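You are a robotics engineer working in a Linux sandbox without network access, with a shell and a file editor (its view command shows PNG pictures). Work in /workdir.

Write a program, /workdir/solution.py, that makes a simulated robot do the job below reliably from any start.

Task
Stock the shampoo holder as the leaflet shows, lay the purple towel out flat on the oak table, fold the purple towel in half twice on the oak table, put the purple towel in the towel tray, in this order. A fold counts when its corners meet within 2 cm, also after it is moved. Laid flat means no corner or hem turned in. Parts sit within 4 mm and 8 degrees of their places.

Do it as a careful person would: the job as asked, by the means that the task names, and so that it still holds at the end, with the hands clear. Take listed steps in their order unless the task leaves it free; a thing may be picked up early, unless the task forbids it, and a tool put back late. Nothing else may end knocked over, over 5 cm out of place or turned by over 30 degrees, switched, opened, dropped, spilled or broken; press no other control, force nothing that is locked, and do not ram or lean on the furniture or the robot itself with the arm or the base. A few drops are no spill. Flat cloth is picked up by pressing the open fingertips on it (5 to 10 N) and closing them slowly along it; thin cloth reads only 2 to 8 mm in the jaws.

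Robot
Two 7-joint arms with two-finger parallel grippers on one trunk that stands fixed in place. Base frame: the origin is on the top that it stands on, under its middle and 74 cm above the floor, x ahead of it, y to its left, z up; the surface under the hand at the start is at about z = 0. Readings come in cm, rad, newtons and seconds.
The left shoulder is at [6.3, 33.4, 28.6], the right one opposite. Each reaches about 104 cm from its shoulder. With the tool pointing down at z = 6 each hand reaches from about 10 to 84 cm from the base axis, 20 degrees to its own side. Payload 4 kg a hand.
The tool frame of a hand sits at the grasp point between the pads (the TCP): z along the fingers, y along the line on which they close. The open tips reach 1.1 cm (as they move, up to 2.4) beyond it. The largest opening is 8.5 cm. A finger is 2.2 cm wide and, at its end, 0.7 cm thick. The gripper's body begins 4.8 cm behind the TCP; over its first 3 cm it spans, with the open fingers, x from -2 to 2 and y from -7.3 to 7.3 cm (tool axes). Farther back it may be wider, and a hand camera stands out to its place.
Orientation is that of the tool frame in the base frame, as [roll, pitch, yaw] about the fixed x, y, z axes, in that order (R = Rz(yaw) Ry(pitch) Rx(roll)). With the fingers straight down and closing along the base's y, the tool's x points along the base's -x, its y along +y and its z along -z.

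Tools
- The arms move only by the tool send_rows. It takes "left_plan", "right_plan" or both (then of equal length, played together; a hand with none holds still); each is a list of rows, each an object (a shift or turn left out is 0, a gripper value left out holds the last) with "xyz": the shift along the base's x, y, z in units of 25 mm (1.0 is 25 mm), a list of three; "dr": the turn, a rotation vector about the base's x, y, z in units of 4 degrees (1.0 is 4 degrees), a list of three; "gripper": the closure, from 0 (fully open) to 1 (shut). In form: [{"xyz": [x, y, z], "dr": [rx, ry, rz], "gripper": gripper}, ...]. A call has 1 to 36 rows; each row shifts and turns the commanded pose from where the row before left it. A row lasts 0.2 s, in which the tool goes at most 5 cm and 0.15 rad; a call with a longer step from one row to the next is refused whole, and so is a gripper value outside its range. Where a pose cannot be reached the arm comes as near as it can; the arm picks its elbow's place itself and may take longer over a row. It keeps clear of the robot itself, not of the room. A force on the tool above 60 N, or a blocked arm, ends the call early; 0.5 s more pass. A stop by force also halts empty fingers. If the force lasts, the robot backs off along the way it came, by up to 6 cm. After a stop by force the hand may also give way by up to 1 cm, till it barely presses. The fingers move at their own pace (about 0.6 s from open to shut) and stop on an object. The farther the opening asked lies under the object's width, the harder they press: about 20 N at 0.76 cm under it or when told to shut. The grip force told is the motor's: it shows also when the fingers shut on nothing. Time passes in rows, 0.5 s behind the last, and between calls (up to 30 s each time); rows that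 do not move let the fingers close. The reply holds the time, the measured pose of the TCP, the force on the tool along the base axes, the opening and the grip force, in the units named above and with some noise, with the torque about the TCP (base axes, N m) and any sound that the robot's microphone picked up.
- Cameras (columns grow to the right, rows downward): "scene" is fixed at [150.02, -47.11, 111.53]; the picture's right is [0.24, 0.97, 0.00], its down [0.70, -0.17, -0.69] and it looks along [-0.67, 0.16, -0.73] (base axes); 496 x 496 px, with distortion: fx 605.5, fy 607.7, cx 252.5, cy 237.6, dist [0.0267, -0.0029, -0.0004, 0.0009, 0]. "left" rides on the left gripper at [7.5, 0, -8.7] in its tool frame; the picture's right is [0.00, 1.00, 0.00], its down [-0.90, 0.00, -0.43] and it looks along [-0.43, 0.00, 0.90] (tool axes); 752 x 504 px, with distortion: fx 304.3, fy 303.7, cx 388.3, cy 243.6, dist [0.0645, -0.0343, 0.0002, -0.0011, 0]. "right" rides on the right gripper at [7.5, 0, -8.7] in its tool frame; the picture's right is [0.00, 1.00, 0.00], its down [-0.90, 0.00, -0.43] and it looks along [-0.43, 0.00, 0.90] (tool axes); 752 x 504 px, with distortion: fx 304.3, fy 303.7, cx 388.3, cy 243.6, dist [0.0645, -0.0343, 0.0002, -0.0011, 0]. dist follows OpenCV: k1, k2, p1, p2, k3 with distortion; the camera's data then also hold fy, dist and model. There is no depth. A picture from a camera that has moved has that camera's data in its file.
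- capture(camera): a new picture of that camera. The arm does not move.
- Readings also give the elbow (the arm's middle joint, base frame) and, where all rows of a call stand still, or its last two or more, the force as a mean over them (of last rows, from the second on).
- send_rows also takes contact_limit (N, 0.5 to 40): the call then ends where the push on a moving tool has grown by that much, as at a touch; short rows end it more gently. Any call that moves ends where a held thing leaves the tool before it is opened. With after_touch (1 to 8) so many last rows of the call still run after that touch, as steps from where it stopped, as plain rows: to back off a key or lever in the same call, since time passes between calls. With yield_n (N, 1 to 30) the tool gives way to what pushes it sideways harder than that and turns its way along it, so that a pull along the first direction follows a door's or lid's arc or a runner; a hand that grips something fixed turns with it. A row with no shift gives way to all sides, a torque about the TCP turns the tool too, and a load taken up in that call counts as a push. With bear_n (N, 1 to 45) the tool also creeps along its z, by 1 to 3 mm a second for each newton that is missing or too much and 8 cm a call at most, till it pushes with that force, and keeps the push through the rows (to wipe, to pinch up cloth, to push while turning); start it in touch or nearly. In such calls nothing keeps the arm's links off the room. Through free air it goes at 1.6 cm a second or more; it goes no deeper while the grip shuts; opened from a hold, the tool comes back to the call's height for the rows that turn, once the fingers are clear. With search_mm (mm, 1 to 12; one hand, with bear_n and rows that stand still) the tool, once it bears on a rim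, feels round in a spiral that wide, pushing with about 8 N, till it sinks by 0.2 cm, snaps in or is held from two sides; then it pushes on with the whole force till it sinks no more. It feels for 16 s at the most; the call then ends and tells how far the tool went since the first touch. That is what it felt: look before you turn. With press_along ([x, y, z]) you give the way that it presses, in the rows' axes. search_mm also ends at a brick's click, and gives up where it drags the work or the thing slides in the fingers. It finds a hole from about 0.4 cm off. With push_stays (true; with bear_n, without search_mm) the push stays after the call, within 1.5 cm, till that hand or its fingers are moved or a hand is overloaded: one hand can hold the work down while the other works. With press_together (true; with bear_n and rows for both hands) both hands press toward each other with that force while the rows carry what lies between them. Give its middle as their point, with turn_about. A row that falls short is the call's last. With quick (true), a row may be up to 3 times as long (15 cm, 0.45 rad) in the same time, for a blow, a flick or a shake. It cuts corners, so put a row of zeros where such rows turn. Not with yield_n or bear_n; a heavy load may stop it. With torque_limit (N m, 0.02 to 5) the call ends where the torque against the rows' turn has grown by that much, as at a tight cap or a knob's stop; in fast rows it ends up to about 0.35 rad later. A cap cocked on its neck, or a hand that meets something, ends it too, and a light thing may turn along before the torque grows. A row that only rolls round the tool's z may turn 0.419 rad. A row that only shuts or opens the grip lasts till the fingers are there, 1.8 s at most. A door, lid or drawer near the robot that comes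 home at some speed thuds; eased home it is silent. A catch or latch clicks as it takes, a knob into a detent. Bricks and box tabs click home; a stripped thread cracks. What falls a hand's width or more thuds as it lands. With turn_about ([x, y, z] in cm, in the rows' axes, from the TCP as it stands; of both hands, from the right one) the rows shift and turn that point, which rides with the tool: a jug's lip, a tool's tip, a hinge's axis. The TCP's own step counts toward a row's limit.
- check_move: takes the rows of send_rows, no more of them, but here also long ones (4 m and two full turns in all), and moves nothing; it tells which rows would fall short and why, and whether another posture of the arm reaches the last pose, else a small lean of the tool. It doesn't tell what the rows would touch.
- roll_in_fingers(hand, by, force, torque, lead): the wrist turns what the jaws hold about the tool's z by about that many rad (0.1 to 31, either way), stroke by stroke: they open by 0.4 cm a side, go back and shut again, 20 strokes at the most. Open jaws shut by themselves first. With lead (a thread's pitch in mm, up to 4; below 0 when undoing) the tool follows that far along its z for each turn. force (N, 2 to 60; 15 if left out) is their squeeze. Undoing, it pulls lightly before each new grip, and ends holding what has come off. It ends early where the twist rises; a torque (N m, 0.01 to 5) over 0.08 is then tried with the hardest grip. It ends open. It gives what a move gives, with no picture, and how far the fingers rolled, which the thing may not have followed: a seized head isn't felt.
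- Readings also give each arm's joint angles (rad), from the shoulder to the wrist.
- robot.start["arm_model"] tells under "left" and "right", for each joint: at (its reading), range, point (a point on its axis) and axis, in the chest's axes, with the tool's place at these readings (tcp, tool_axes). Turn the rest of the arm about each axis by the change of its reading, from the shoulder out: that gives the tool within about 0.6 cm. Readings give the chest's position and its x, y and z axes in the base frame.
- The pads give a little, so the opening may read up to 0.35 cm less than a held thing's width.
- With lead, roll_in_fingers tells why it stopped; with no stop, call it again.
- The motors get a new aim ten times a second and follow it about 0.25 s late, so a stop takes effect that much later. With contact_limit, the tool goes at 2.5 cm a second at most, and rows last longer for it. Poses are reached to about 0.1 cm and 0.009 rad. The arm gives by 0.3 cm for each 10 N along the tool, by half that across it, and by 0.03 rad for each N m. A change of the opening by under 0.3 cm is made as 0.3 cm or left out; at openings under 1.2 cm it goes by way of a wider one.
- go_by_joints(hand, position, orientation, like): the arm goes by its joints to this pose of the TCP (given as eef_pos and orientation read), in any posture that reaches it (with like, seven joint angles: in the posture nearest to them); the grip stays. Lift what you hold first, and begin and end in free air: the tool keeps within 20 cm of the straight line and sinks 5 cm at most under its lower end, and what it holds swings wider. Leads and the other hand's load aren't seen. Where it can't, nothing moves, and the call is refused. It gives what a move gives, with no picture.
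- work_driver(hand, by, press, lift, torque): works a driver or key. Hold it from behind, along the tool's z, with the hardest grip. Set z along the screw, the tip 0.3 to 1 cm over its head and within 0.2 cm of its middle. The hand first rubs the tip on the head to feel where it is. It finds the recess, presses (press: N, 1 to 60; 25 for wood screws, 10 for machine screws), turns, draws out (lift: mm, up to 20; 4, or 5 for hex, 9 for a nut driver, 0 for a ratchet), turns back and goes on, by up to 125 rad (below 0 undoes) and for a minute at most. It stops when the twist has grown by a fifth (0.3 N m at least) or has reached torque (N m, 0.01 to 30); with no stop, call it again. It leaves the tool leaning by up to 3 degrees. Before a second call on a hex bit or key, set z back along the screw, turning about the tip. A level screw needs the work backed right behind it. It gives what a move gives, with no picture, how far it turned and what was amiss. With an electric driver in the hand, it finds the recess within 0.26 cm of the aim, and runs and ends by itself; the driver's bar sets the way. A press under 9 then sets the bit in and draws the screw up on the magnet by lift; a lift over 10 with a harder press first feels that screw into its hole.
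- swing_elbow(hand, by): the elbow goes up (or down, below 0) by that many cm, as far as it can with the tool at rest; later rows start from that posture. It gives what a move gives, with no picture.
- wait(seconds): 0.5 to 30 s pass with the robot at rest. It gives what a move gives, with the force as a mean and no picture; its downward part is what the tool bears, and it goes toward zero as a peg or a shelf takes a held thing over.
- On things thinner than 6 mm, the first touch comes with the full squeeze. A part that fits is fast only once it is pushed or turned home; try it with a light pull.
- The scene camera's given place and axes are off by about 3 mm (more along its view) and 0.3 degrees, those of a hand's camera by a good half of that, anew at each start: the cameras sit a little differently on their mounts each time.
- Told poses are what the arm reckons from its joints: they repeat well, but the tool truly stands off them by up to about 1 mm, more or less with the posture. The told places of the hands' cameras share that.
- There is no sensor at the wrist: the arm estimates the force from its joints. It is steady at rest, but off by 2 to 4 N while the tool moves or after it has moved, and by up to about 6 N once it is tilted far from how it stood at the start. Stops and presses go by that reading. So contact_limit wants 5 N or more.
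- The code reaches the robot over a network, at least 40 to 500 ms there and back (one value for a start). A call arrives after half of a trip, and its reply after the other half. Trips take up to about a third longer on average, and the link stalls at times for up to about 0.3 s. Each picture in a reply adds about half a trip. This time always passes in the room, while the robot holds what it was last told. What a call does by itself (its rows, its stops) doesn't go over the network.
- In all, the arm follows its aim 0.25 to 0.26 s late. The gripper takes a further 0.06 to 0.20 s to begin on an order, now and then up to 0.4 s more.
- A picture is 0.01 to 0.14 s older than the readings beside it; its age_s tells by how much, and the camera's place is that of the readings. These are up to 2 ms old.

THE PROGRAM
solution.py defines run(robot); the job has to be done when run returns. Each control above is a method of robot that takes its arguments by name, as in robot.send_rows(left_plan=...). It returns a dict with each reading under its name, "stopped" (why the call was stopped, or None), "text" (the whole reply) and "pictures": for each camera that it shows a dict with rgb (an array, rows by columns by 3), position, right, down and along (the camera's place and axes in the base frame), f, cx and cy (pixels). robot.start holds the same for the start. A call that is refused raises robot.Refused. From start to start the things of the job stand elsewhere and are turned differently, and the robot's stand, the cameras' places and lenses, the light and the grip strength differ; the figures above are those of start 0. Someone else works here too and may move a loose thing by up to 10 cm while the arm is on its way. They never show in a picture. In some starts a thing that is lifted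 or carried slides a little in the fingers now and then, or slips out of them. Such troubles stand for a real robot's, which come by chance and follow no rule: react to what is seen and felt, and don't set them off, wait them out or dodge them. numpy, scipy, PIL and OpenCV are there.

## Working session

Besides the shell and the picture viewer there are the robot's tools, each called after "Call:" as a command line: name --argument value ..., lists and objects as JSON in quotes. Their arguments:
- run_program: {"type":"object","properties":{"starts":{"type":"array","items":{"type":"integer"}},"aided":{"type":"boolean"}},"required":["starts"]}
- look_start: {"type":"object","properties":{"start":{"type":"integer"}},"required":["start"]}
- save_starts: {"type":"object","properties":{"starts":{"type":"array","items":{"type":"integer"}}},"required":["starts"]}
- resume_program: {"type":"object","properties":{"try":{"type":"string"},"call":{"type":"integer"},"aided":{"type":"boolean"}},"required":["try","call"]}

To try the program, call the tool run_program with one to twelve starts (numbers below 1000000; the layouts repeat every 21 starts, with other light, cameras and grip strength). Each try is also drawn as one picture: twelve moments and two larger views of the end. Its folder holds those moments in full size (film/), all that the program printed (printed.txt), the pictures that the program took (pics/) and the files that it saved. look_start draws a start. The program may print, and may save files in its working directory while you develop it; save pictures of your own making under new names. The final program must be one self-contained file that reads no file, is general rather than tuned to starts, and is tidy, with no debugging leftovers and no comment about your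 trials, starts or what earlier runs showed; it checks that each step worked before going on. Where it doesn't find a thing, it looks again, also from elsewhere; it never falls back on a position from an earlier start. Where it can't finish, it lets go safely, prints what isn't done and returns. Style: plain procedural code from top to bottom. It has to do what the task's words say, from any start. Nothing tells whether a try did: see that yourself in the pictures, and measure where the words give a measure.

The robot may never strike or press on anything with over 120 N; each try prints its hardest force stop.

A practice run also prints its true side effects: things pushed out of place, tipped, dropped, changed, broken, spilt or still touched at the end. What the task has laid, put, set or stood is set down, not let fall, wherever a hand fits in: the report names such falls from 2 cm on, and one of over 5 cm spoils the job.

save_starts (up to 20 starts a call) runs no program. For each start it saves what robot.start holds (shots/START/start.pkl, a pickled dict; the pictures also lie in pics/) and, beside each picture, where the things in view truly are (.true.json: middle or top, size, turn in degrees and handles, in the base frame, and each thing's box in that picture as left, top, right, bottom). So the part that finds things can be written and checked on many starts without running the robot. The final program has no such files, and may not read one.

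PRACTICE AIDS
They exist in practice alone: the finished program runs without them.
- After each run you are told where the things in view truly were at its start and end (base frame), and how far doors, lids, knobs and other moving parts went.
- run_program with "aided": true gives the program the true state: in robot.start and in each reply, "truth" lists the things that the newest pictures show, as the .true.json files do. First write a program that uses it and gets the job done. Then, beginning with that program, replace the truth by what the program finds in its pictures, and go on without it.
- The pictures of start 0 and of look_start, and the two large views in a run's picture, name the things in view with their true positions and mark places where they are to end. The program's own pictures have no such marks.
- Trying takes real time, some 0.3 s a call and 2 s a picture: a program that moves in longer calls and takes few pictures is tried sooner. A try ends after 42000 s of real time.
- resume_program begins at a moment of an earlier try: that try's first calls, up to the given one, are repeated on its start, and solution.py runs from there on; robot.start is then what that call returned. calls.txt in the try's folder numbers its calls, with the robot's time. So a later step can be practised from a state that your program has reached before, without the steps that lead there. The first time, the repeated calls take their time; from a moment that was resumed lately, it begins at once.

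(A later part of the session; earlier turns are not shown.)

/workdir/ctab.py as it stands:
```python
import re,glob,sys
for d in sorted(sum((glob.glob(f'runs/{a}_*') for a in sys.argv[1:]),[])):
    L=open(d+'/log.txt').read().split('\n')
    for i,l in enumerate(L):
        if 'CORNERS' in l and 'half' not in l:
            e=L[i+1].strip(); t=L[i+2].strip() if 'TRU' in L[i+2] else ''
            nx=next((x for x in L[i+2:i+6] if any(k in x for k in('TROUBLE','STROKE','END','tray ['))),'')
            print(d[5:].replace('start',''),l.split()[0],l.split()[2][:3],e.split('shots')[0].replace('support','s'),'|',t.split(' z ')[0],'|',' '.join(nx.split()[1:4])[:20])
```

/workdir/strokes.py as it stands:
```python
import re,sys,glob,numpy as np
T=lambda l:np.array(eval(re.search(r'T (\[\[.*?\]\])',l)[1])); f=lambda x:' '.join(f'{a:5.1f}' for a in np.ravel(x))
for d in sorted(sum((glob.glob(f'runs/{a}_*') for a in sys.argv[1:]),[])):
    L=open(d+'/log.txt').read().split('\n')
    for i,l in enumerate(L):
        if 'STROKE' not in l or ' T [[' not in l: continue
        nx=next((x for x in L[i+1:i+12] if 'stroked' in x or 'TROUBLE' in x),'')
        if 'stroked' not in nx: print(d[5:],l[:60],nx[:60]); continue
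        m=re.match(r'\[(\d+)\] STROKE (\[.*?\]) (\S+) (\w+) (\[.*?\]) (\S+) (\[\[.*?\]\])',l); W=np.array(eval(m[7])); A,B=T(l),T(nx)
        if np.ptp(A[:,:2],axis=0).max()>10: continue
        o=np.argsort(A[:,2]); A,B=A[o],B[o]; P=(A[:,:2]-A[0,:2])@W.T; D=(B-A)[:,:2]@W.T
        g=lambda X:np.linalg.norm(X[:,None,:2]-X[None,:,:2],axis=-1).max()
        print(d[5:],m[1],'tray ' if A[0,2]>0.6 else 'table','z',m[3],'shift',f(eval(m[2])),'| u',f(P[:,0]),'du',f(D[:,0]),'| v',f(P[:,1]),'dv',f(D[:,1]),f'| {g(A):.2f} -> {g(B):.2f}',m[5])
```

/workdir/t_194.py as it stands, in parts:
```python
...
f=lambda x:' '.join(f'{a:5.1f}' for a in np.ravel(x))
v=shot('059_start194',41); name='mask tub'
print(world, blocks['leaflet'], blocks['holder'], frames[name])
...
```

View /workdir/v/m.png

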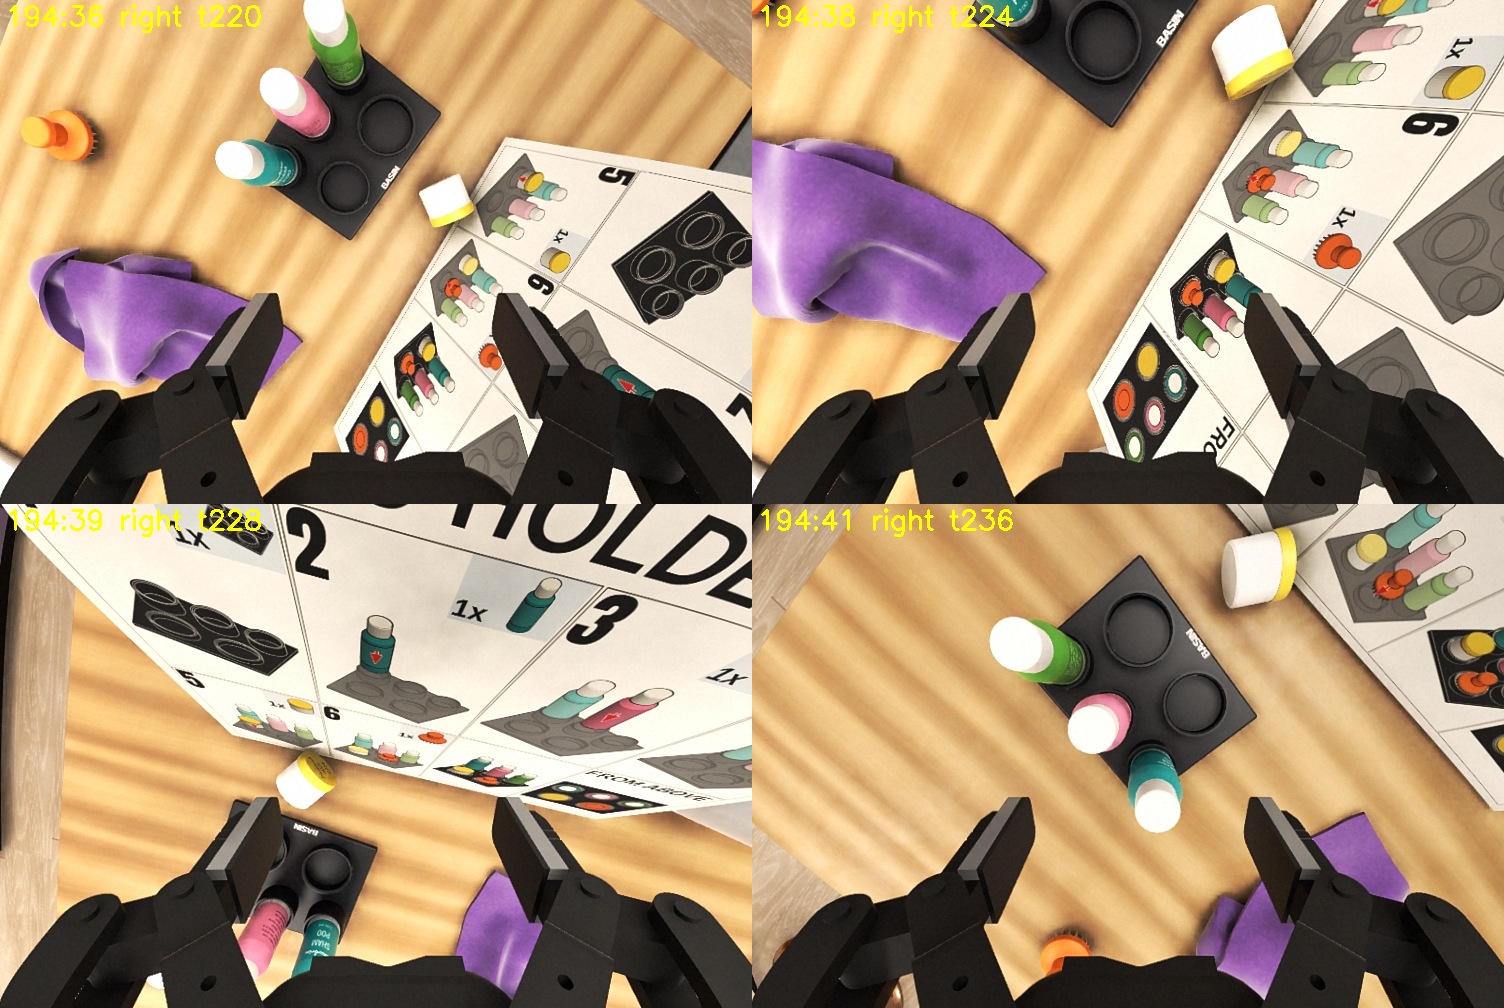

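```bash
cd /workdir && python3 ctab.py 059 | cut -c1-190 | head -120
```

```text
059_189 [628] tab EST 1.45 u   0.4   1.2   1.2  -0.2 v  -0.6   0.3   0.4   0.2 s 4  | TRU 1.50 u   0.6   1.2   1.3  -0.2 v  -0.8   0.0   0.1  -0.1 | 
059_189 [1128] tab EST 1.68 u   1.2   1.1   1.2  -0.3 v  -0.5   0.0   0.2   0.3 s 32  | TRU 1.68 u   1.2   1.1   1.3  -0.3 v  -0.7  -0.2  -0.0   0.1 | tray [16.55, 16.58,
059_189 [1461] tab EST 1.20 u   1.2   1.2   1.2   0.3 v  -0.3  -0.1  -0.2   0.5 s 14  | TRU 2.00 u   1.2   1.3   0.3   1.7 v  -0.4  -0.2   0.1  -1.3 | 
059_190 [484] tab EST 1.39 u   0.5   1.4   1.3   0.2 v   0.8  -0.2   0.9   0.1 s 28  | TRU 1.58 u   0.5   1.4   1.1   0.3 v   0.7  -0.7   0.5  -0.1 | tray [67.69, 45.61,
059_190 [582] tra EST 1.81 u   1.5   0.7   0.6  -0.2 v   1.1   0.7   0.7   0.5 s 40  | TRU 1.96 u   1.5   0.7   0.6  -0.4 v   0.9  -0.6   0.7   0.3 | STROKE [1.0, 0.0]
059_190 [628] tra EST 1.05 u   1.6   1.0   0.9   0.6 v   1.0   0.9   0.5   0.7 s 53  | TRU 1.61 u   1.6   0.8   0.8   0.5 v   1.0  -0.4   0.9   0.5 | STROKE [0.0, 2.0]
059_190 [946] tab EST 1.50 u   0.4   0.5   1.1  -0.4 v   1.0   0.7   0.1   0.1 s 36  | TRU 1.53 u   0.3   0.5   1.1  -0.4 v   1.0   0.5  -0.1   0.0 | tray [67.86, 45.47,
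059_190 [1054] tra EST 1.30 u   1.2   0.8   1.4   0.3 v   1.0   0.4  -0.2   0.3 s 40  | TRU 1.75 u   1.4   1.1   1.7   0.0 v   0.9   0.3  -0.5   0.1 | STROKE [-0.0, -2.0]
059_190 [1396] tab EST 1.62 u   0.8   0.3   1.4   0.3 v  -0.1   0.8   0.9  -0.2 s 15  | TRU 1.56 u   0.0   1.2   1.3   0.2 v   0.7   0.2   0.7  -0.4 | 
059_191 [554] tab EST 2.17 u   0.9   0.6   1.5  -0.6 v  -0.2  -0.6  -0.6   0.1 s 35  | TRU 2.31 u   0.8   0.3   1.4  -0.8 v  -0.6  -0.7  -0.7   0.0 | 
059_191 [1020] tab EST 2.73 u   1.5   1.9   1.2  -0.2 v   0.4   0.3   0.3  -1.5 s 16  | TRU 2.46 u   0.0   1.5   1.1   0.5 v   0.1   0.4   0.1  -1.8 | 
059_191 [1509] tab EST 1.63 u   1.4   1.4   1.0  -0.1 v  -0.4  -0.2   0.3   0.3 s 15  | TRU 1.71 u   1.4   1.6   1.2  -0.1 v  -0.4  -0.1   0.2   0.2 | 
059_192 [525] tab EST 1.44 u   0.8   1.1   1.1  -0.3 v  -0.2   0.2   0.2   0.5 s 20  | TRU 1.48 u   0.6   1.2   1.2  -0.2 v  -0.5   0.2   0.1   0.4 | 
059_192 [633] tra EST 1.77 u   0.4   1.3   1.2  -0.5 v   0.5   0.5   0.2   0.5 s 48  | TRU 1.72 u   0.5   1.3   1.3  -0.4 v   0.5   0.5   0.2   0.3 | STROKE [1.0, -0.4]
059_192 [688] tra EST 1.46 u  -0.1   1.2   1.2  -0.3 v   0.7   0.6   0.3   0.5 s 54  | TRU 1.44 u   0.0   1.2   1.3  -0.2 v   0.7   0.5   0.2   0.4 | STROKE [-1.4, 1.4]
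059_192 [1232] tab EST 1.17 u   0.2   1.2   1.1   0.2 v   0.3   0.4   0.6  -0.2 s 24  | TRU 1.02 u   0.4   1.3   1.3   0.4 v   0.3   0.3   0.3  -0.2 | 
059_192 [1341] tra EST 1.41 u   0.7   1.5   0.7   0.1 v   0.2   0.1   0.6   0.3 s 55  | TRU 1.42 u   0.9   1.6   0.8   0.2 v   0.4   0.3   0.6   0.3 | STROKE [-1.4, 1.4]
059_196 [912] tab EST 1.58 u  -0.3   1.3   1.2   0.1 v   0.7   0.6   0.7   0.1 s 18  | TRU 1.36 u   0.7   1.1   1.3   0.0 v   0.5   0.7   0.5   0.1 | 
059_196 [1224] tab EST 2.15 u   1.0   1.4   1.0   0.4 v  -0.5  -1.4  -0.5   0.5 s 12  | TRU 2.35 u   1.1   1.2   0.9   0.2 v  -0.5  -1.4  -0.5   0.7 | 
059_198 [523] tab EST 1.29 u   0.8   1.3   1.4   0.3 v   0.1   0.3  -0.2   0.4 s 58  | TRU 1.21 u   0.7   1.2   1.5   0.4 v  -0.0   0.3  -0.2   0.3 | tray [68.1, 50.43,
059_198 [626] tra EST 1.49 u   0.9   1.4   1.3  -0.0 v   0.7   0.1   0.2   0.6 s 49  | TRU 1.52 u   0.8   1.3   1.2  -0.1 v   0.7   0.2   0.2   0.7 | STROKE [-1.4, -1.4]
059_198 [962] tab EST 1.80 u   0.6   1.3   1.5   0.7 v   0.2   0.3   0.5  -1.1 s 18  | TRU 1.77 u   0.6   1.4   1.4   0.9 v   0.1  -0.0   0.6  -1.1 | 
059_198 [1539] tab EST 1.31 u   0.5   0.9   1.5   0.2 v   0.3  -0.3   0.1   0.4 s 14  | TRU 1.53 u   0.5   1.5   1.4   0.2 v   0.3  -0.5   0.1   0.3 | 
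059_199 [1030] tab EST 1.25 u   0.3   1.5   1.2   0.2 v   0.2   0.3   0.5  -0.0 s 33  | TRU 1.25 u   0.4   1.5   1.4   0.4 v   0.1   0.2   0.4  -0.2 | tray [68.11, 35.37,
059_199 [1128] tra EST 2.53 u  -0.0   1.5   0.8  -0.9 v  -0.0  -0.3   0.4   0.4 s 19  | TRU 2.66 u   0.0   1.6   0.9  -1.0 v  -0.3  -0.4   0.2   0.3 | STROKE [-1.8, 0.4]
059_199 [1180] tra EST 1.99 u  -0.7   1.3   1.1  -0.4 v   0.7   0.4   0.6   0.5 s 40  | TRU 1.90 u  -0.6   1.3   1.2  -0.4 v   0.5   0.0   0.4   0.4 | STROKE [-2.8, 0.7]
059_199 [1230] tra EST 1.79 u   0.2   1.4   0.3  -0.1 v  -0.2  -0.3   0.5   0.6 s 20  | TRU 2.01 u   0.2   1.4   0.3  -0.5 v  -0.4  -0.4   0.3   0.4 | STROKE [0.7, -0.7]
059_199 [1283] tra EST 1.28 u   0.1   1.4   0.5   0.4 v   0.3   0.2   0.7   0.6 s 37  | TRU 1.39 u   0.1   1.4   0.4   0.0 v   0.2   0.1   0.7   0.5 | STROKE [-2.0, 0.0]
059_201 [572] tab EST 2.03 u   0.1   1.4   1.3   0.9 v   0.3  -1.2   0.7  -0.3 s 13  | TRU 1.92 u   0.0   1.1   1.4   0.9 v   0.1   0.4  -1.3  -0.6 | 
059_201 [1256] tab EST 2.79 u   0.9   1.2   0.9  -0.3 v  -0.4   0.7   0.5  -1.7 s 12  | TRU 2.87 u  -0.0   1.2   1.0  -0.2 v  -0.6   0.6   0.4  -1.9 | 
059_203 [654] tab EST 0.87 u   0.8   1.4   1.1   1.1 v   0.6   0.1   0.9   0.3 s 31  | TRU 0.95 u   1.1   1.6   1.2   1.1 v   0.7   0.2   1.1   0.4 | 
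059_203 [767] tra EST 2.47 u   1.5   1.5   0.6  -0.6 v  -0.2  -0.8   0.5   0.5 s 33  | TRU 2.43 u   1.5   1.6   0.7  -0.5 v  -0.2  -0.9   0.6   0.5 | STROKE [1.0, 0.0]
059_203 [835] tra EST 2.35 u   0.8   1.6   0.8   1.2 v   0.8  -0.6   0.5  -1.5 s 41  | TRU 2.50 u   0.8   1.6   0.9   1.3 v   0.8  -0.5   0.6  -1.6 | STROKE [-0.4, 1.0]
059_203 [891] tra EST 1.58 u   1.0   1.6   0.9   1.0 v   0.2  -0.8   0.4  -1.2 s 33  | TRU 1.98 u   1.0   1.7   1.1   1.1 v   0.2  -0.8   0.5  -1.5 | STROKE [0.0, 2.0]
059_203 [1335] tab EST 1.94 u   1.0   1.4   1.3  -0.5 v   0.2  -0.4   0.3   0.0 s 4  | TRU 1.94 u   1.0   0.9   1.5  -0.5 v  -0.6  -0.4   0.3   0.2 | TROUBLE the right
059_204 [552] tab EST 1.80 u   0.3   1.3   1.4  -0.0 v   0.3   0.2   0.6  -0.6 s 20  | TRU 1.70 u   0.3   1.6   1.5   0.1 v   0.3   0.3   0.5  -0.6 | 
059_204 [1135] tab EST 1.49 u   0.1   1.4   1.1   1.2 v   0.5  -0.1   0.9  -0.1 s 29  | TRU 1.72 u   0.1   1.6   1.3   1.4 v   0.7  -0.2   0.9  -0.2 | tray [72.87, 40.48,
059_204 [1248] tra EST 2.14 u   1.5  -0.1   0.8   0.1 v  -0.8   0.7   0.5   0.3 s 34  | TRU 2.50 u   1.4  -0.3   0.5   0.0 v  -0.8   1.0   0.4   0.2 | STROKE [1.8, -2.1]
059_204 [1316] tra EST 2.91 u   1.6  -0.7   1.1   0.8 v  -0.8   1.1   0.0  -0.3 s 44  | TRU 3.40 u   1.4  -1.2   0.8   0.7 v  -1.0   1.2  -0.2  -0.6 | STROKE [0.0, 2.0]
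059_207 [771] tab EST 2.13 u   0.0   0.7   1.2  -0.1 v  -0.1  -0.5  -1.2   0.5 s 34  | TRU 2.10 u   0.2   0.5   1.0  -0.3 v   0.1  -0.3  -1.1   0.6 | 
059_207 [1044] tab EST 1.52 u   0.2   0.9   1.4  -0.0 v  -0.2   0.4   0.5   0.2 s 22  | TRU 1.43 u   0.5   1.1   1.3  -0.1 v  -0.0   0.5   0.6   0.3 | tray [16.33, 16.92,
059_207 [1165] tra EST 1.62 u   1.2   1.3   1.0  -0.0 v  -0.7   0.1   0.5   0.4 s 30  | TRU 1.58 u   1.4   1.4   1.2   0.0 v  -0.4   0.2   0.6   0.4 | STROKE [0.4, -0.7]
059_207 [1217] tra EST 1.29 u   1.4   1.4   1.1   0.2 v  -0.3   0.3   0.7   0.2 s 35  | TRU 1.25 u   1.4   1.4   1.2   0.3 v  -0.2   0.4   0.8   0.2 | STROKE [1.4, -1.4]
059_207 [1562] tab EST 1.94 u   0.4   1.5   1.1   0.3 v  -0.0   0.6   0.5  -1.0 s 17  | TRU 1.87 u   0.3   1.4   1.2   0.3 v   0.4   0.6   0.5  -0.9 | 
```

```bash
cd /workdir && python3 strokes.py 059 | sed 's/059_start//; s/tray  //' | sort -k4,4 -s | cut -c1-200 | head -150
```

```text
190 672 z 1.2 shift   2.0   0.0 | u   0.0  -0.8  -0.2  -0.3 du   0.1   0.8   1.3   1.4 | v   0.0  -1.3   0.3  -0.0 dv   0.0   0.1   0.2   0.2 | 1.75 -> 2.00 [0.0, 0.0]
190 679 z 1.2 shift  -2.0  -0.0 | u   0.0  -0.1   1.0   1.0 du  -0.1  -0.3  -1.4  -1.7 | v   0.0  -1.2   0.5   0.2 dv  -0.0  -0.1  -0.1   0.0 | 2.00 -> 1.70 [0.0, 0.0]
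190 1090 z 1.2 shift  -1.4   1.4 | u   0.0  -0.1   0.4  -1.5 du   0.0  -0.5  -0.8  -0.9 | v   0.0  -2.0  -2.5  -0.6 dv   0.0   0.4   0.6   0.7 | 2.69 -> 2.91 [0.0, 0.0]
190 1097 z 1.2 shift   1.4  -1.4 | u   0.0  -0.6  -0.4  -2.4 du   0.0   0.5   1.1   1.5 | v   0.0  -1.6  -1.9   0.2 dv   0.0  -0.4  -0.9  -1.4 | 2.91 -> 2.94 [0.0, 0.0]
192 731 z 1.2 shift   1.4  -1.4 | u   0.0   1.0   1.1  -0.3 du   0.3   0.6   0.6   1.0 | v   0.0  -0.0  -0.4  -0.4 dv  -0.3  -0.5  -0.6  -1.0 | 1.42 -> 1.53 [0.0, 0.0]
192 738 z 1.2 shift  -1.4   1.4 | u   0.0   1.3   1.3   0.4 du   0.0  -0.8  -0.8  -1.3 | v   0.0  -0.3  -0.7  -1.1 dv   0.0   0.6   0.7   1.3 | 1.53 -> 1.39 [0.0, 0.0]
192 1341 z 1.2 shift  -1.4   1.4 | u   0.0   0.7  -0.1  -0.7 du  -0.1  -0.0  -0.8  -1.1 | v   0.0  -0.0   0.2  -0.1 dv   0.1   0.1   0.9   0.8 | 1.42 -> 2.60 [0.0, 0.0]
192 1375 z 1.2 shift   1.4  -1.4 | u   0.0   0.8  -0.9  -1.7 du   0.1   0.2   1.0   1.1 | v   0.0   0.0   1.0   0.7 dv  -0.1  -0.1  -0.9  -1.0 | 2.60 -> 1.56 [0.0, 0.0]
198 660 z 1.2 shift   0.0   2.0 | u   0.0   0.4   0.4  -0.7 du   0.0   0.1  -0.2  -0.3 | v   0.0  -0.6  -0.7  -0.2 dv   0.0   0.2   0.7   1.4 | 1.21 -> 2.20 [0.0, 0.0]
198 668 z 1.2 shift  -0.0  -2.0 | u   0.0   0.5   0.2  -1.0 du   0.0  -0.1  -0.1   0.1 | v   0.0  -0.4   0.0   1.2 dv   0.0  -0.6  -0.9  -1.4 | 2.20 -> 1.50 [0.0, 0.0]
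199 1283 z 1.2 shift  -2.0   0.0 | u   0.0   1.3   0.4  -0.0 du   0.0  -0.1  -0.6  -1.9 | v   0.0  -0.1   0.4   0.3 dv   0.0  -0.1   0.1   0.2 | 1.39 -> 3.23 [0.0, 0.0]
199 1312 z 1.2 shift   2.0  -0.0 | u   0.0   1.2  -0.2  -1.9 du   0.0   0.2   1.1   1.9 | v   0.0  -0.2   0.5   0.5 dv   0.0   0.0  -0.2  -0.2 | 3.23 -> 1.52 [0.0, 0.0]
207 1273 z 1.2 shift  -1.4  -1.4 | u   0.0   0.3  -1.0  -2.1 du  -0.1  -0.4  -0.6  -0.9 | v   0.0   0.6   0.9   0.9 dv  -0.1  -0.2  -0.5  -1.0 | 2.33 -> 2.84 [0.0, 0.0]
207 1281 z 1.2 shift   1.4   1.4 | u   0.0  -0.1  -1.5  -2.8 du   0.1   0.0   0.3   1.4 | v   0.0   0.4   0.4  -0.1 dv   0.1   0.1   0.4   1.0 | 2.84 -> 1.80 [0.0, 0.0]
190 658 z 1.5 shift   1.4   1.4 | u   0.0  -0.6  -0.7  -1.0 du   0.0   0.7   1.4   1.4 | v   0.0  -1.2   0.1  -0.4 dv   0.0   0.5   0.9   1.1 | 1.39 -> 1.75 [0.0, 0.0]
190 665 z 1.5 shift  -1.4  -1.4 | u   0.0   0.0   0.6   0.5 du  -0.2  -1.1  -1.1  -1.0 | v   0.0  -0.7   0.9   0.7 dv  -0.1  -0.8  -0.8  -0.9 | 1.75 -> 1.75 [0.0, 0.0]
190 1104 z 1.5 shift  -1.4  -1.4 | u   0.0  -0.1   0.7  -0.9 du   0.0  -0.2  -0.5  -0.9 | v   0.0  -2.0  -2.9  -1.3 dv   0.0  -0.3  -0.3  -1.2 | 2.94 -> 3.20 [0.0, 0.0]
190 1111 z 1.5 shift   1.4   1.4 | u   0.0  -0.3   0.2  -1.9 du   0.0   0.2   0.7   0.8 | v   0.0  -2.3  -3.2  -2.4 dv   0.0   0.2   0.5   0.9 | 3.20 -> 2.79 [0.0, 0.0]
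192 688 z 1.5 shift  -1.4   1.4 | u   0.0   1.2   1.3  -0.2 du   0.0  -1.1  -1.1  -1.2 | v   0.0  -0.2  -0.5  -0.4 dv   0.0   0.9   0.9   1.0 | 1.44 -> 1.61 [0.0, 0.0]
192 724 z 1.5 shift   1.4  -1.4 | u   0.0   0.2   0.2  -1.4 du   0.0   0.8   0.9   1.1 | v   0.0   0.7   0.4   0.6 dv   0.0  -0.7  -0.8  -1.0 | 1.61 -> 1.42 [0.0, 0.0]
198 675 z 1.5 shift  -1.4   1.4 | u   0.0   0.4   0.1  -0.9 du   0.0  -0.8  -0.9  -1.1 | v   0.0  -1.0  -0.9  -0.2 dv   0.0   0.6   0.7   0.9 | 1.50 -> 2.10 [0.0, 0.0]
198 682 z 1.5 shift   1.4  -1.4 | u   0.0  -0.4  -0.8  -2.0 du   0.0   0.4   0.6   1.0 | v   0.0  -0.3  -0.2   0.7 dv   0.0  -0.3  -0.4  -0.9 | 2.10 -> 1.12 [-0.2, 0.0]
199 1128 z 1.5 shift  -1.8   0.4 | u   0.0   1.5   0.9  -1.0 du  -0.1  -0.9  -1.3  -1.3 | v   0.0  -0.2   0.5   0.5 dv   0.1   0.4   0.3   0.3 | 2.66 -> 3.01 [0.0, 0.0]
199 1180 z 1.5 shift  -2.8   0.7 | u   0.0   1.8   1.7   0.1 du  -0.1  -1.2  -2.4  -3.0 | v   0.0  -0.4  -0.1  -0.1 dv   0.1   0.5   0.7   1.0 | 1.90 -> 3.57 [0.0, 0.0]
199 1321 z 1.5 shift   2.0   0.0 | u   0.0   1.4   0.9  -0.0 du   0.1   0.5   0.9   1.7 | v   0.0  -0.2   0.3   0.3 dv   0.0   0.0   0.2  -0.1 | 1.52 -> 1.82 [0.0, 0.0]
199 1328 z 1.5 shift  -2.0  -0.0 | u   0.0   1.8   1.7   1.6 du  -0.1  -0.7  -1.7  -1.9 | v   0.0  -0.2   0.4   0.2 dv  -0.0   0.1   0.3   0.3 | 1.82 -> 1.52 [0.0, 0.0]
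203 767 z 1.5 shift   1.0   0.0 | u   0.0   0.0  -0.8  -2.0 du   0.0   0.5   0.6   0.7 | v   0.0  -0.7   0.8   0.6 dv   0.0  -0.1  -0.1  -0.1 | 2.43 -> 2.22 [0.0, 0.0]
203 949 z 1.5 shift   1.4   1.4 | u   0.0   0.6  -0.0  -0.2 du   0.1   1.0   1.2   1.2 | v   0.0  -2.2  -0.9  -2.6 dv   0.1   0.5   1.0   1.0 | 2.56 -> 2.41 [0.0, 0.0]
203 957 z 1.5 shift  -1.4  -1.4 | u   0.0   1.6   1.1   0.9 du  -0.1  -0.7  -1.0  -1.2 | v   0.0  -1.8  -0.0  -1.7 dv  -0.1  -0.9  -1.0  -1.0 | 2.41 -> 2.77 [0.0, 0.0]
204 1248 z 1.5 shift   1.8  -2.1 | u   0.0  -1.7  -0.9  -1.4 du   1.2   0.5   1.7   1.9 | v   0.0   1.8   1.2   1.0 dv  -1.0  -0.6  -1.4  -1.8 | 2.50 -> 3.33 [-0.2, 0.0]
204 1352 z 1.5 shift  -0.0  -2.0 | u   0.0  -0.5  -2.6  -0.6 du  -0.0   0.4   0.1   0.4 | v   0.0   1.1   2.4   1.1 dv  -0.5  -1.4  -0.1  -1.9 | 3.55 -> 3.81 [-0.2, 0.0]
204 1360 z 1.5 shift   0.0   2.0 | u   0.0  -2.4  -0.1  -0.2 du   0.2   0.2   0.2   0.2 | v   0.0   2.8   0.3  -0.2 dv   0.4   0.3   0.6   0.9 | 3.81 -> 3.66 [-0.2, 0.0]
190 628 z 1.8 shift   0.0   2.0 | u   0.0  -0.7  -0.8  -1.1 du   0.0   0.2   0.2   0.1 | v   0.0  -1.4  -0.1  -0.5 dv   0.0   1.3   1.4   1.6 | 1.61 -> 1.50 [0.0, 0.0]
190 651 z 1.8 shift  -0.0  -2.0 | u   0.0  -0.5  -0.6  -1.0 du   0.0  -0.1  -0.1  -0.0 | v   0.0  -0.1   1.3   1.1 dv   0.0  -1.1  -1.2  -1.5 | 1.50 -> 1.39 [0.0, 0.0]
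192 1395 z 1.8 shift   1.4  -1.4 | u   0.0   0.9  -0.1  -1.0 du   0.0   0.3   0.5   1.1 | v   0.0  -0.1   0.4   0.2 dv   0.0  -0.4  -0.5  -1.1 | 1.92 -> 1.36 [0.0, 0.0]
192 1402 z 1.8 shift  -1.4   1.4 | u   0.0   1.3   0.4   0.1 du  -0.1  -0.2  -0.4  -1.3 | v   0.0  -0.5  -0.1  -0.8 dv   0.1   0.3   0.4   1.3 | 1.36 -> 2.34 [0.0, 0.0]
203 934 z 1.8 shift   0.0   2.0 | u   0.0   0.8   0.0  -0.1 du   0.0  -0.1  -0.2  -0.1 | v   0.0  -1.8  -0.6  -2.4 dv   0.0   0.4   0.9   1.2 | 2.41 -> 2.02 [0.0, 0.0]
203 942 z 1.8 shift  -0.0  -2.0 | u   0.0   0.7  -0.2  -0.2 du   0.0  -0.0   0.2  -0.0 | v   0.0  -1.5   0.3  -1.2 dv   0.0  -0.8  -1.3  -1.3 | 2.02 -> 2.56 [0.0, 0.0]
204 1368 z 1.8 shift  -2.0   0.0 | u   0.0  -0.1  -2.4  -0.1 du  -0.2  -1.3  -0.4  -1.8 | v   0.0   0.5   2.7   0.3 dv  -0.0   0.1   0.1   0.1 | 3.66 -> 3.86 [-0.2, 0.0]
204 1376 z 1.8 shift   2.0  -0.0 | u   0.0  -2.6  -1.2  -1.8 du   1.3   1.7   1.5   1.9 | v   0.0   2.8   0.6   0.4 dv  -0.7  -0.2  -0.2  -0.2 | 3.86 -> 3.94 [-0.2, 0.0]
207 1256 z 1.8 shift   2.0   0.0 | u   0.0  -0.0  -0.3  -1.7 du   0.0   0.6   0.7   1.8 | v   0.0   0.6   0.9   0.8 dv   0.0  -0.1  -0.1  -0.1 | 1.88 -> 0.98 [0.0, 0.0]
207 1265 z 1.8 shift  -2.0  -0.0 | u   0.0   0.6   0.4   0.1 du   0.0  -0.3  -1.4  -2.1 | v   0.0   0.5   0.9   0.7 dv   0.0   0.1  -0.0   0.2 | 0.98 -> 2.33 [0.0, 0.0]
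190 582 z 2.1 shift   1.0   0.0 | u   0.0  -0.8  -0.9  -1.9 du   0.0   0.1   0.1   0.8 | v   0.0  -1.5  -0.2  -0.6 dv   0.0   0.1   0.1   0.1 | 1.96 -> 1.61 [0.0, 0.0]
192 633 z 2.1 shift   1.0  -0.4 | u   0.0   0.8   0.8  -0.9 du   0.0   0.4   0.4   0.7 | v   0.0   0.0  -0.3  -0.2 dv   0.0  -0.2  -0.2  -0.2 | 1.72 -> 1.44 [0.0, 0.0]
199 1156 z 2.1 shift   2.8  -1.0 | u   0.0   0.7  -0.4  -2.3 du   0.1   1.3   2.2   2.5 | v   0.0   0.2   0.7   0.7 dv  -0.1  -0.7  -0.8  -0.9 | 3.01 -> 1.90 [-0.2, 0.0]
199 1207 z 2.1 shift   2.4   0.0 | u   0.0   0.7  -0.5  -2.8 du   0.0   0.5   0.6   2.1 | v   0.0  -0.0   0.6   0.8 dv   0.0   0.0   0.2  -0.0 | 3.57 -> 2.01 [-0.2, 0.0]
199 1230 z 2.1 shift   0.7  -0.7 | u   0.0   1.2   0.1  -0.6 du   0.0   0.1   0.3   0.6 | v   0.0  -0.1   0.7   0.8 dv   0.0  -0.1  -0.3  -0.5 | 2.01 -> 1.39 [0.0, 0.0]
203 804 z 2.1 shift   1.0  -2.1 | u   0.0   0.5  -0.2  -1.3 du   0.0   0.3   0.3   1.7 | v   0.0  -0.8   0.6   0.5 dv   0.0  -0.6  -0.8  -3.0 | 2.22 -> 2.50 [0.0, 0.0]
203 835 z 2.1 shift  -0.4   1.0 | u   0.0   0.9   0.1   0.5 du   0.0  -0.1  -0.0  -0.3 | v   0.0  -1.3  -0.2  -2.5 dv   0.0   0.3   0.6   0.8 | 2.50 -> 1.98 [0.0, 0.0]
204 1284 z 2.1 shift   0.0   0.4 | u   0.0  -2.5  -0.5  -0.7 du   0.0  -0.1  -0.1  -0.0 | v   0.0   2.2   0.7   0.2 dv   0.0  -0.0   0.1   0.2 | 3.33 -> 3.40 [-0.2, 0.0]
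207 1165 z 2.1 shift   0.4  -0.7 | u   0.0  -0.0  -0.2  -1.4 du   0.0   0.0   0.0   0.2 | v   0.0   0.6   1.0   0.8 dv   0.0   0.0   0.0  -0.4 | 1.58 -> 1.25 [0.0, 0.0]
190 1054 z 2.35 shift  -0.0  -2.0 | u   0.0  -0.3   0.3  -1.4 du   0.0   0.2   0.1   0.1 | v   0.0  -0.6  -1.4  -0.8 dv   0.0  -1.4  -1.5  -1.7 | 1.75 -> 2.91 [0.0, 0.0]
190 1084 z 2.35 shift   0.0   2.0 | u   0.0  -0.1   0.4  -1.3 du   0.0   0.0   0.1  -0.2 | v   0.0  -2.0  -2.9  -2.5 dv   0.0   0.0   0.4   1.9 | 2.91 -> 2.69 [0.0, 0.0]
192 745 z 2.35 shift   2.0   0.0 | u   0.0   0.5   0.5  -0.9 du  -0.1   0.4   0.4   1.6 | v   0.0   0.3  -0.0   0.2 dv  -0.1  -0.1  -0.1   0.0 | 1.39 -> 1.00 [0.0, 0.0]
192 752 z 2.35 shift  -2.0  -0.0 | u   0.0   1.0   1.0   0.8 du   0.1   0.0  -0.2  -2.3 | v   0.0   0.2  -0.0   0.3 dv   0.1   0.0   0.1   0.6 | 1.00 -> 2.55 [0.0, 0.0]
192 1382 z 2.35 shift  -1.4   1.4 | u   0.0   0.9   0.0  -0.7 du   0.0   0.0  -0.6  -0.9 | v   0.0  -0.0   0.2  -0.2 dv   0.0   0.0   0.7   1.1 | 1.56 -> 2.62 [0.0, 0.0]
192 1389 z 2.35 shift   1.4  -1.4 | u   0.0   0.9  -0.6  -1.6 du   0.0   0.1   0.5   0.7 | v   0.0  -0.0   0.9   0.8 dv   0.0  -0.1  -0.5  -0.6 | 2.62 -> 1.92 [0.0, 0.0]
198 626 z 2.35 shift  -1.4  -1.4 | u   0.0   0.5   0.4  -0.9 du   0.0  -0.2  -0.4  -0.8 | v   0.0  -0.5  -0.5   0.0 dv   0.0  -0.1  -0.4  -1.3 | 1.52 -> 2.16 [0.0, 0.0]
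198 653 z 2.35 shift   1.4   1.4 | u   0.0   0.3   0.1  -1.7 du   0.0   0.1   0.3   1.0 | v   0.0  -0.6  -0.9  -1.2 dv   0.0   0.0   0.2   1.1 | 2.16 -> 1.21 [-0.2, 0.0]
199 1336 z 2.35 shift  -2.0   0.0 | u   0.0   1.2   0.0  -0.2 du   0.0   0.1  -0.3  -2.0 | v   0.0  -0.0   0.7   0.5 dv   0.0   0.0   0.1   0.5 | 1.52 -> 3.73 [0.0, 0.0]
199 1344 z 2.35 shift   2.0  -0.0 | u   0.0   1.3  -0.3  -2.3 du   0.0   0.3   1.4   1.5 | v   0.0  -0.0   0.8   1.0 dv   0.0  -0.2  -0.2   0.0 | 3.73 -> 2.69 [0.0, 0.0]
203 891 z 2.35 shift   0.0   2.0 | u   0.0   0.7   0.1   0.1 du   0.0   0.0  -0.1  -0.1 | v   0.0  -1.0   0.4  -1.6 dv   0.0   0.0   0.2   0.6 | 1.98 -> 1.71 [0.0, 0.0]
203 927 z 2.35 shift  -0.0  -2.0 | u   0.0   0.7  -0.0   0.0 du   0.0   0.0   0.0  -0.1 | v   0.0  -1.0   0.6  -1.0 dv   0.0  -0.8  -1.1  -1.4 | 1.71 -> 2.41 [0.0, 0.0]
204 1316 z 2.35 shift   0.0   2.0 | u   0.0  -2.6  -0.6  -0.8 du  -0.1  -0.1   0.2   0.1 | v   0.0   2.2   0.8   0.4 dv   0.1   0.1   0.7   1.6 | 3.40 -> 3.40 [-0.2, 0.0]
204 1345 z 2.35 shift  -0.0  -2.0 | u   0.0  -0.3  -2.6  -0.5 du   0.1  -0.1   0.1   0.0 | v   0.0   1.5   2.2   2.0 dv  -0.2  -0.5   0.0  -1.0 | 3.40 -> 3.55 [-0.2, 0.0]
207 1217 z 2.35 shift   1.4  -1.4 | u   0.0  -0.0  -0.2  -1.2 du   0.0   0.0   0.0   0.8 | v   0.0   0.6   1.0   0.4 dv   0.0   0.0   0.0  -1.0 | 1.25 -> 1.56 [0.0, 0.0]
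207 1249 z 2.35 shift  -1.4   1.4 | u   0.0  -0.0  -0.2  -0.3 du   0.0   0.0  -0.1  -1.4 | v   0.0   0.6   1.0  -0.5 dv   0.0   0.0  -0.1   1.3 | 1.56 -> 1.88 [0.0, 0.0]
```

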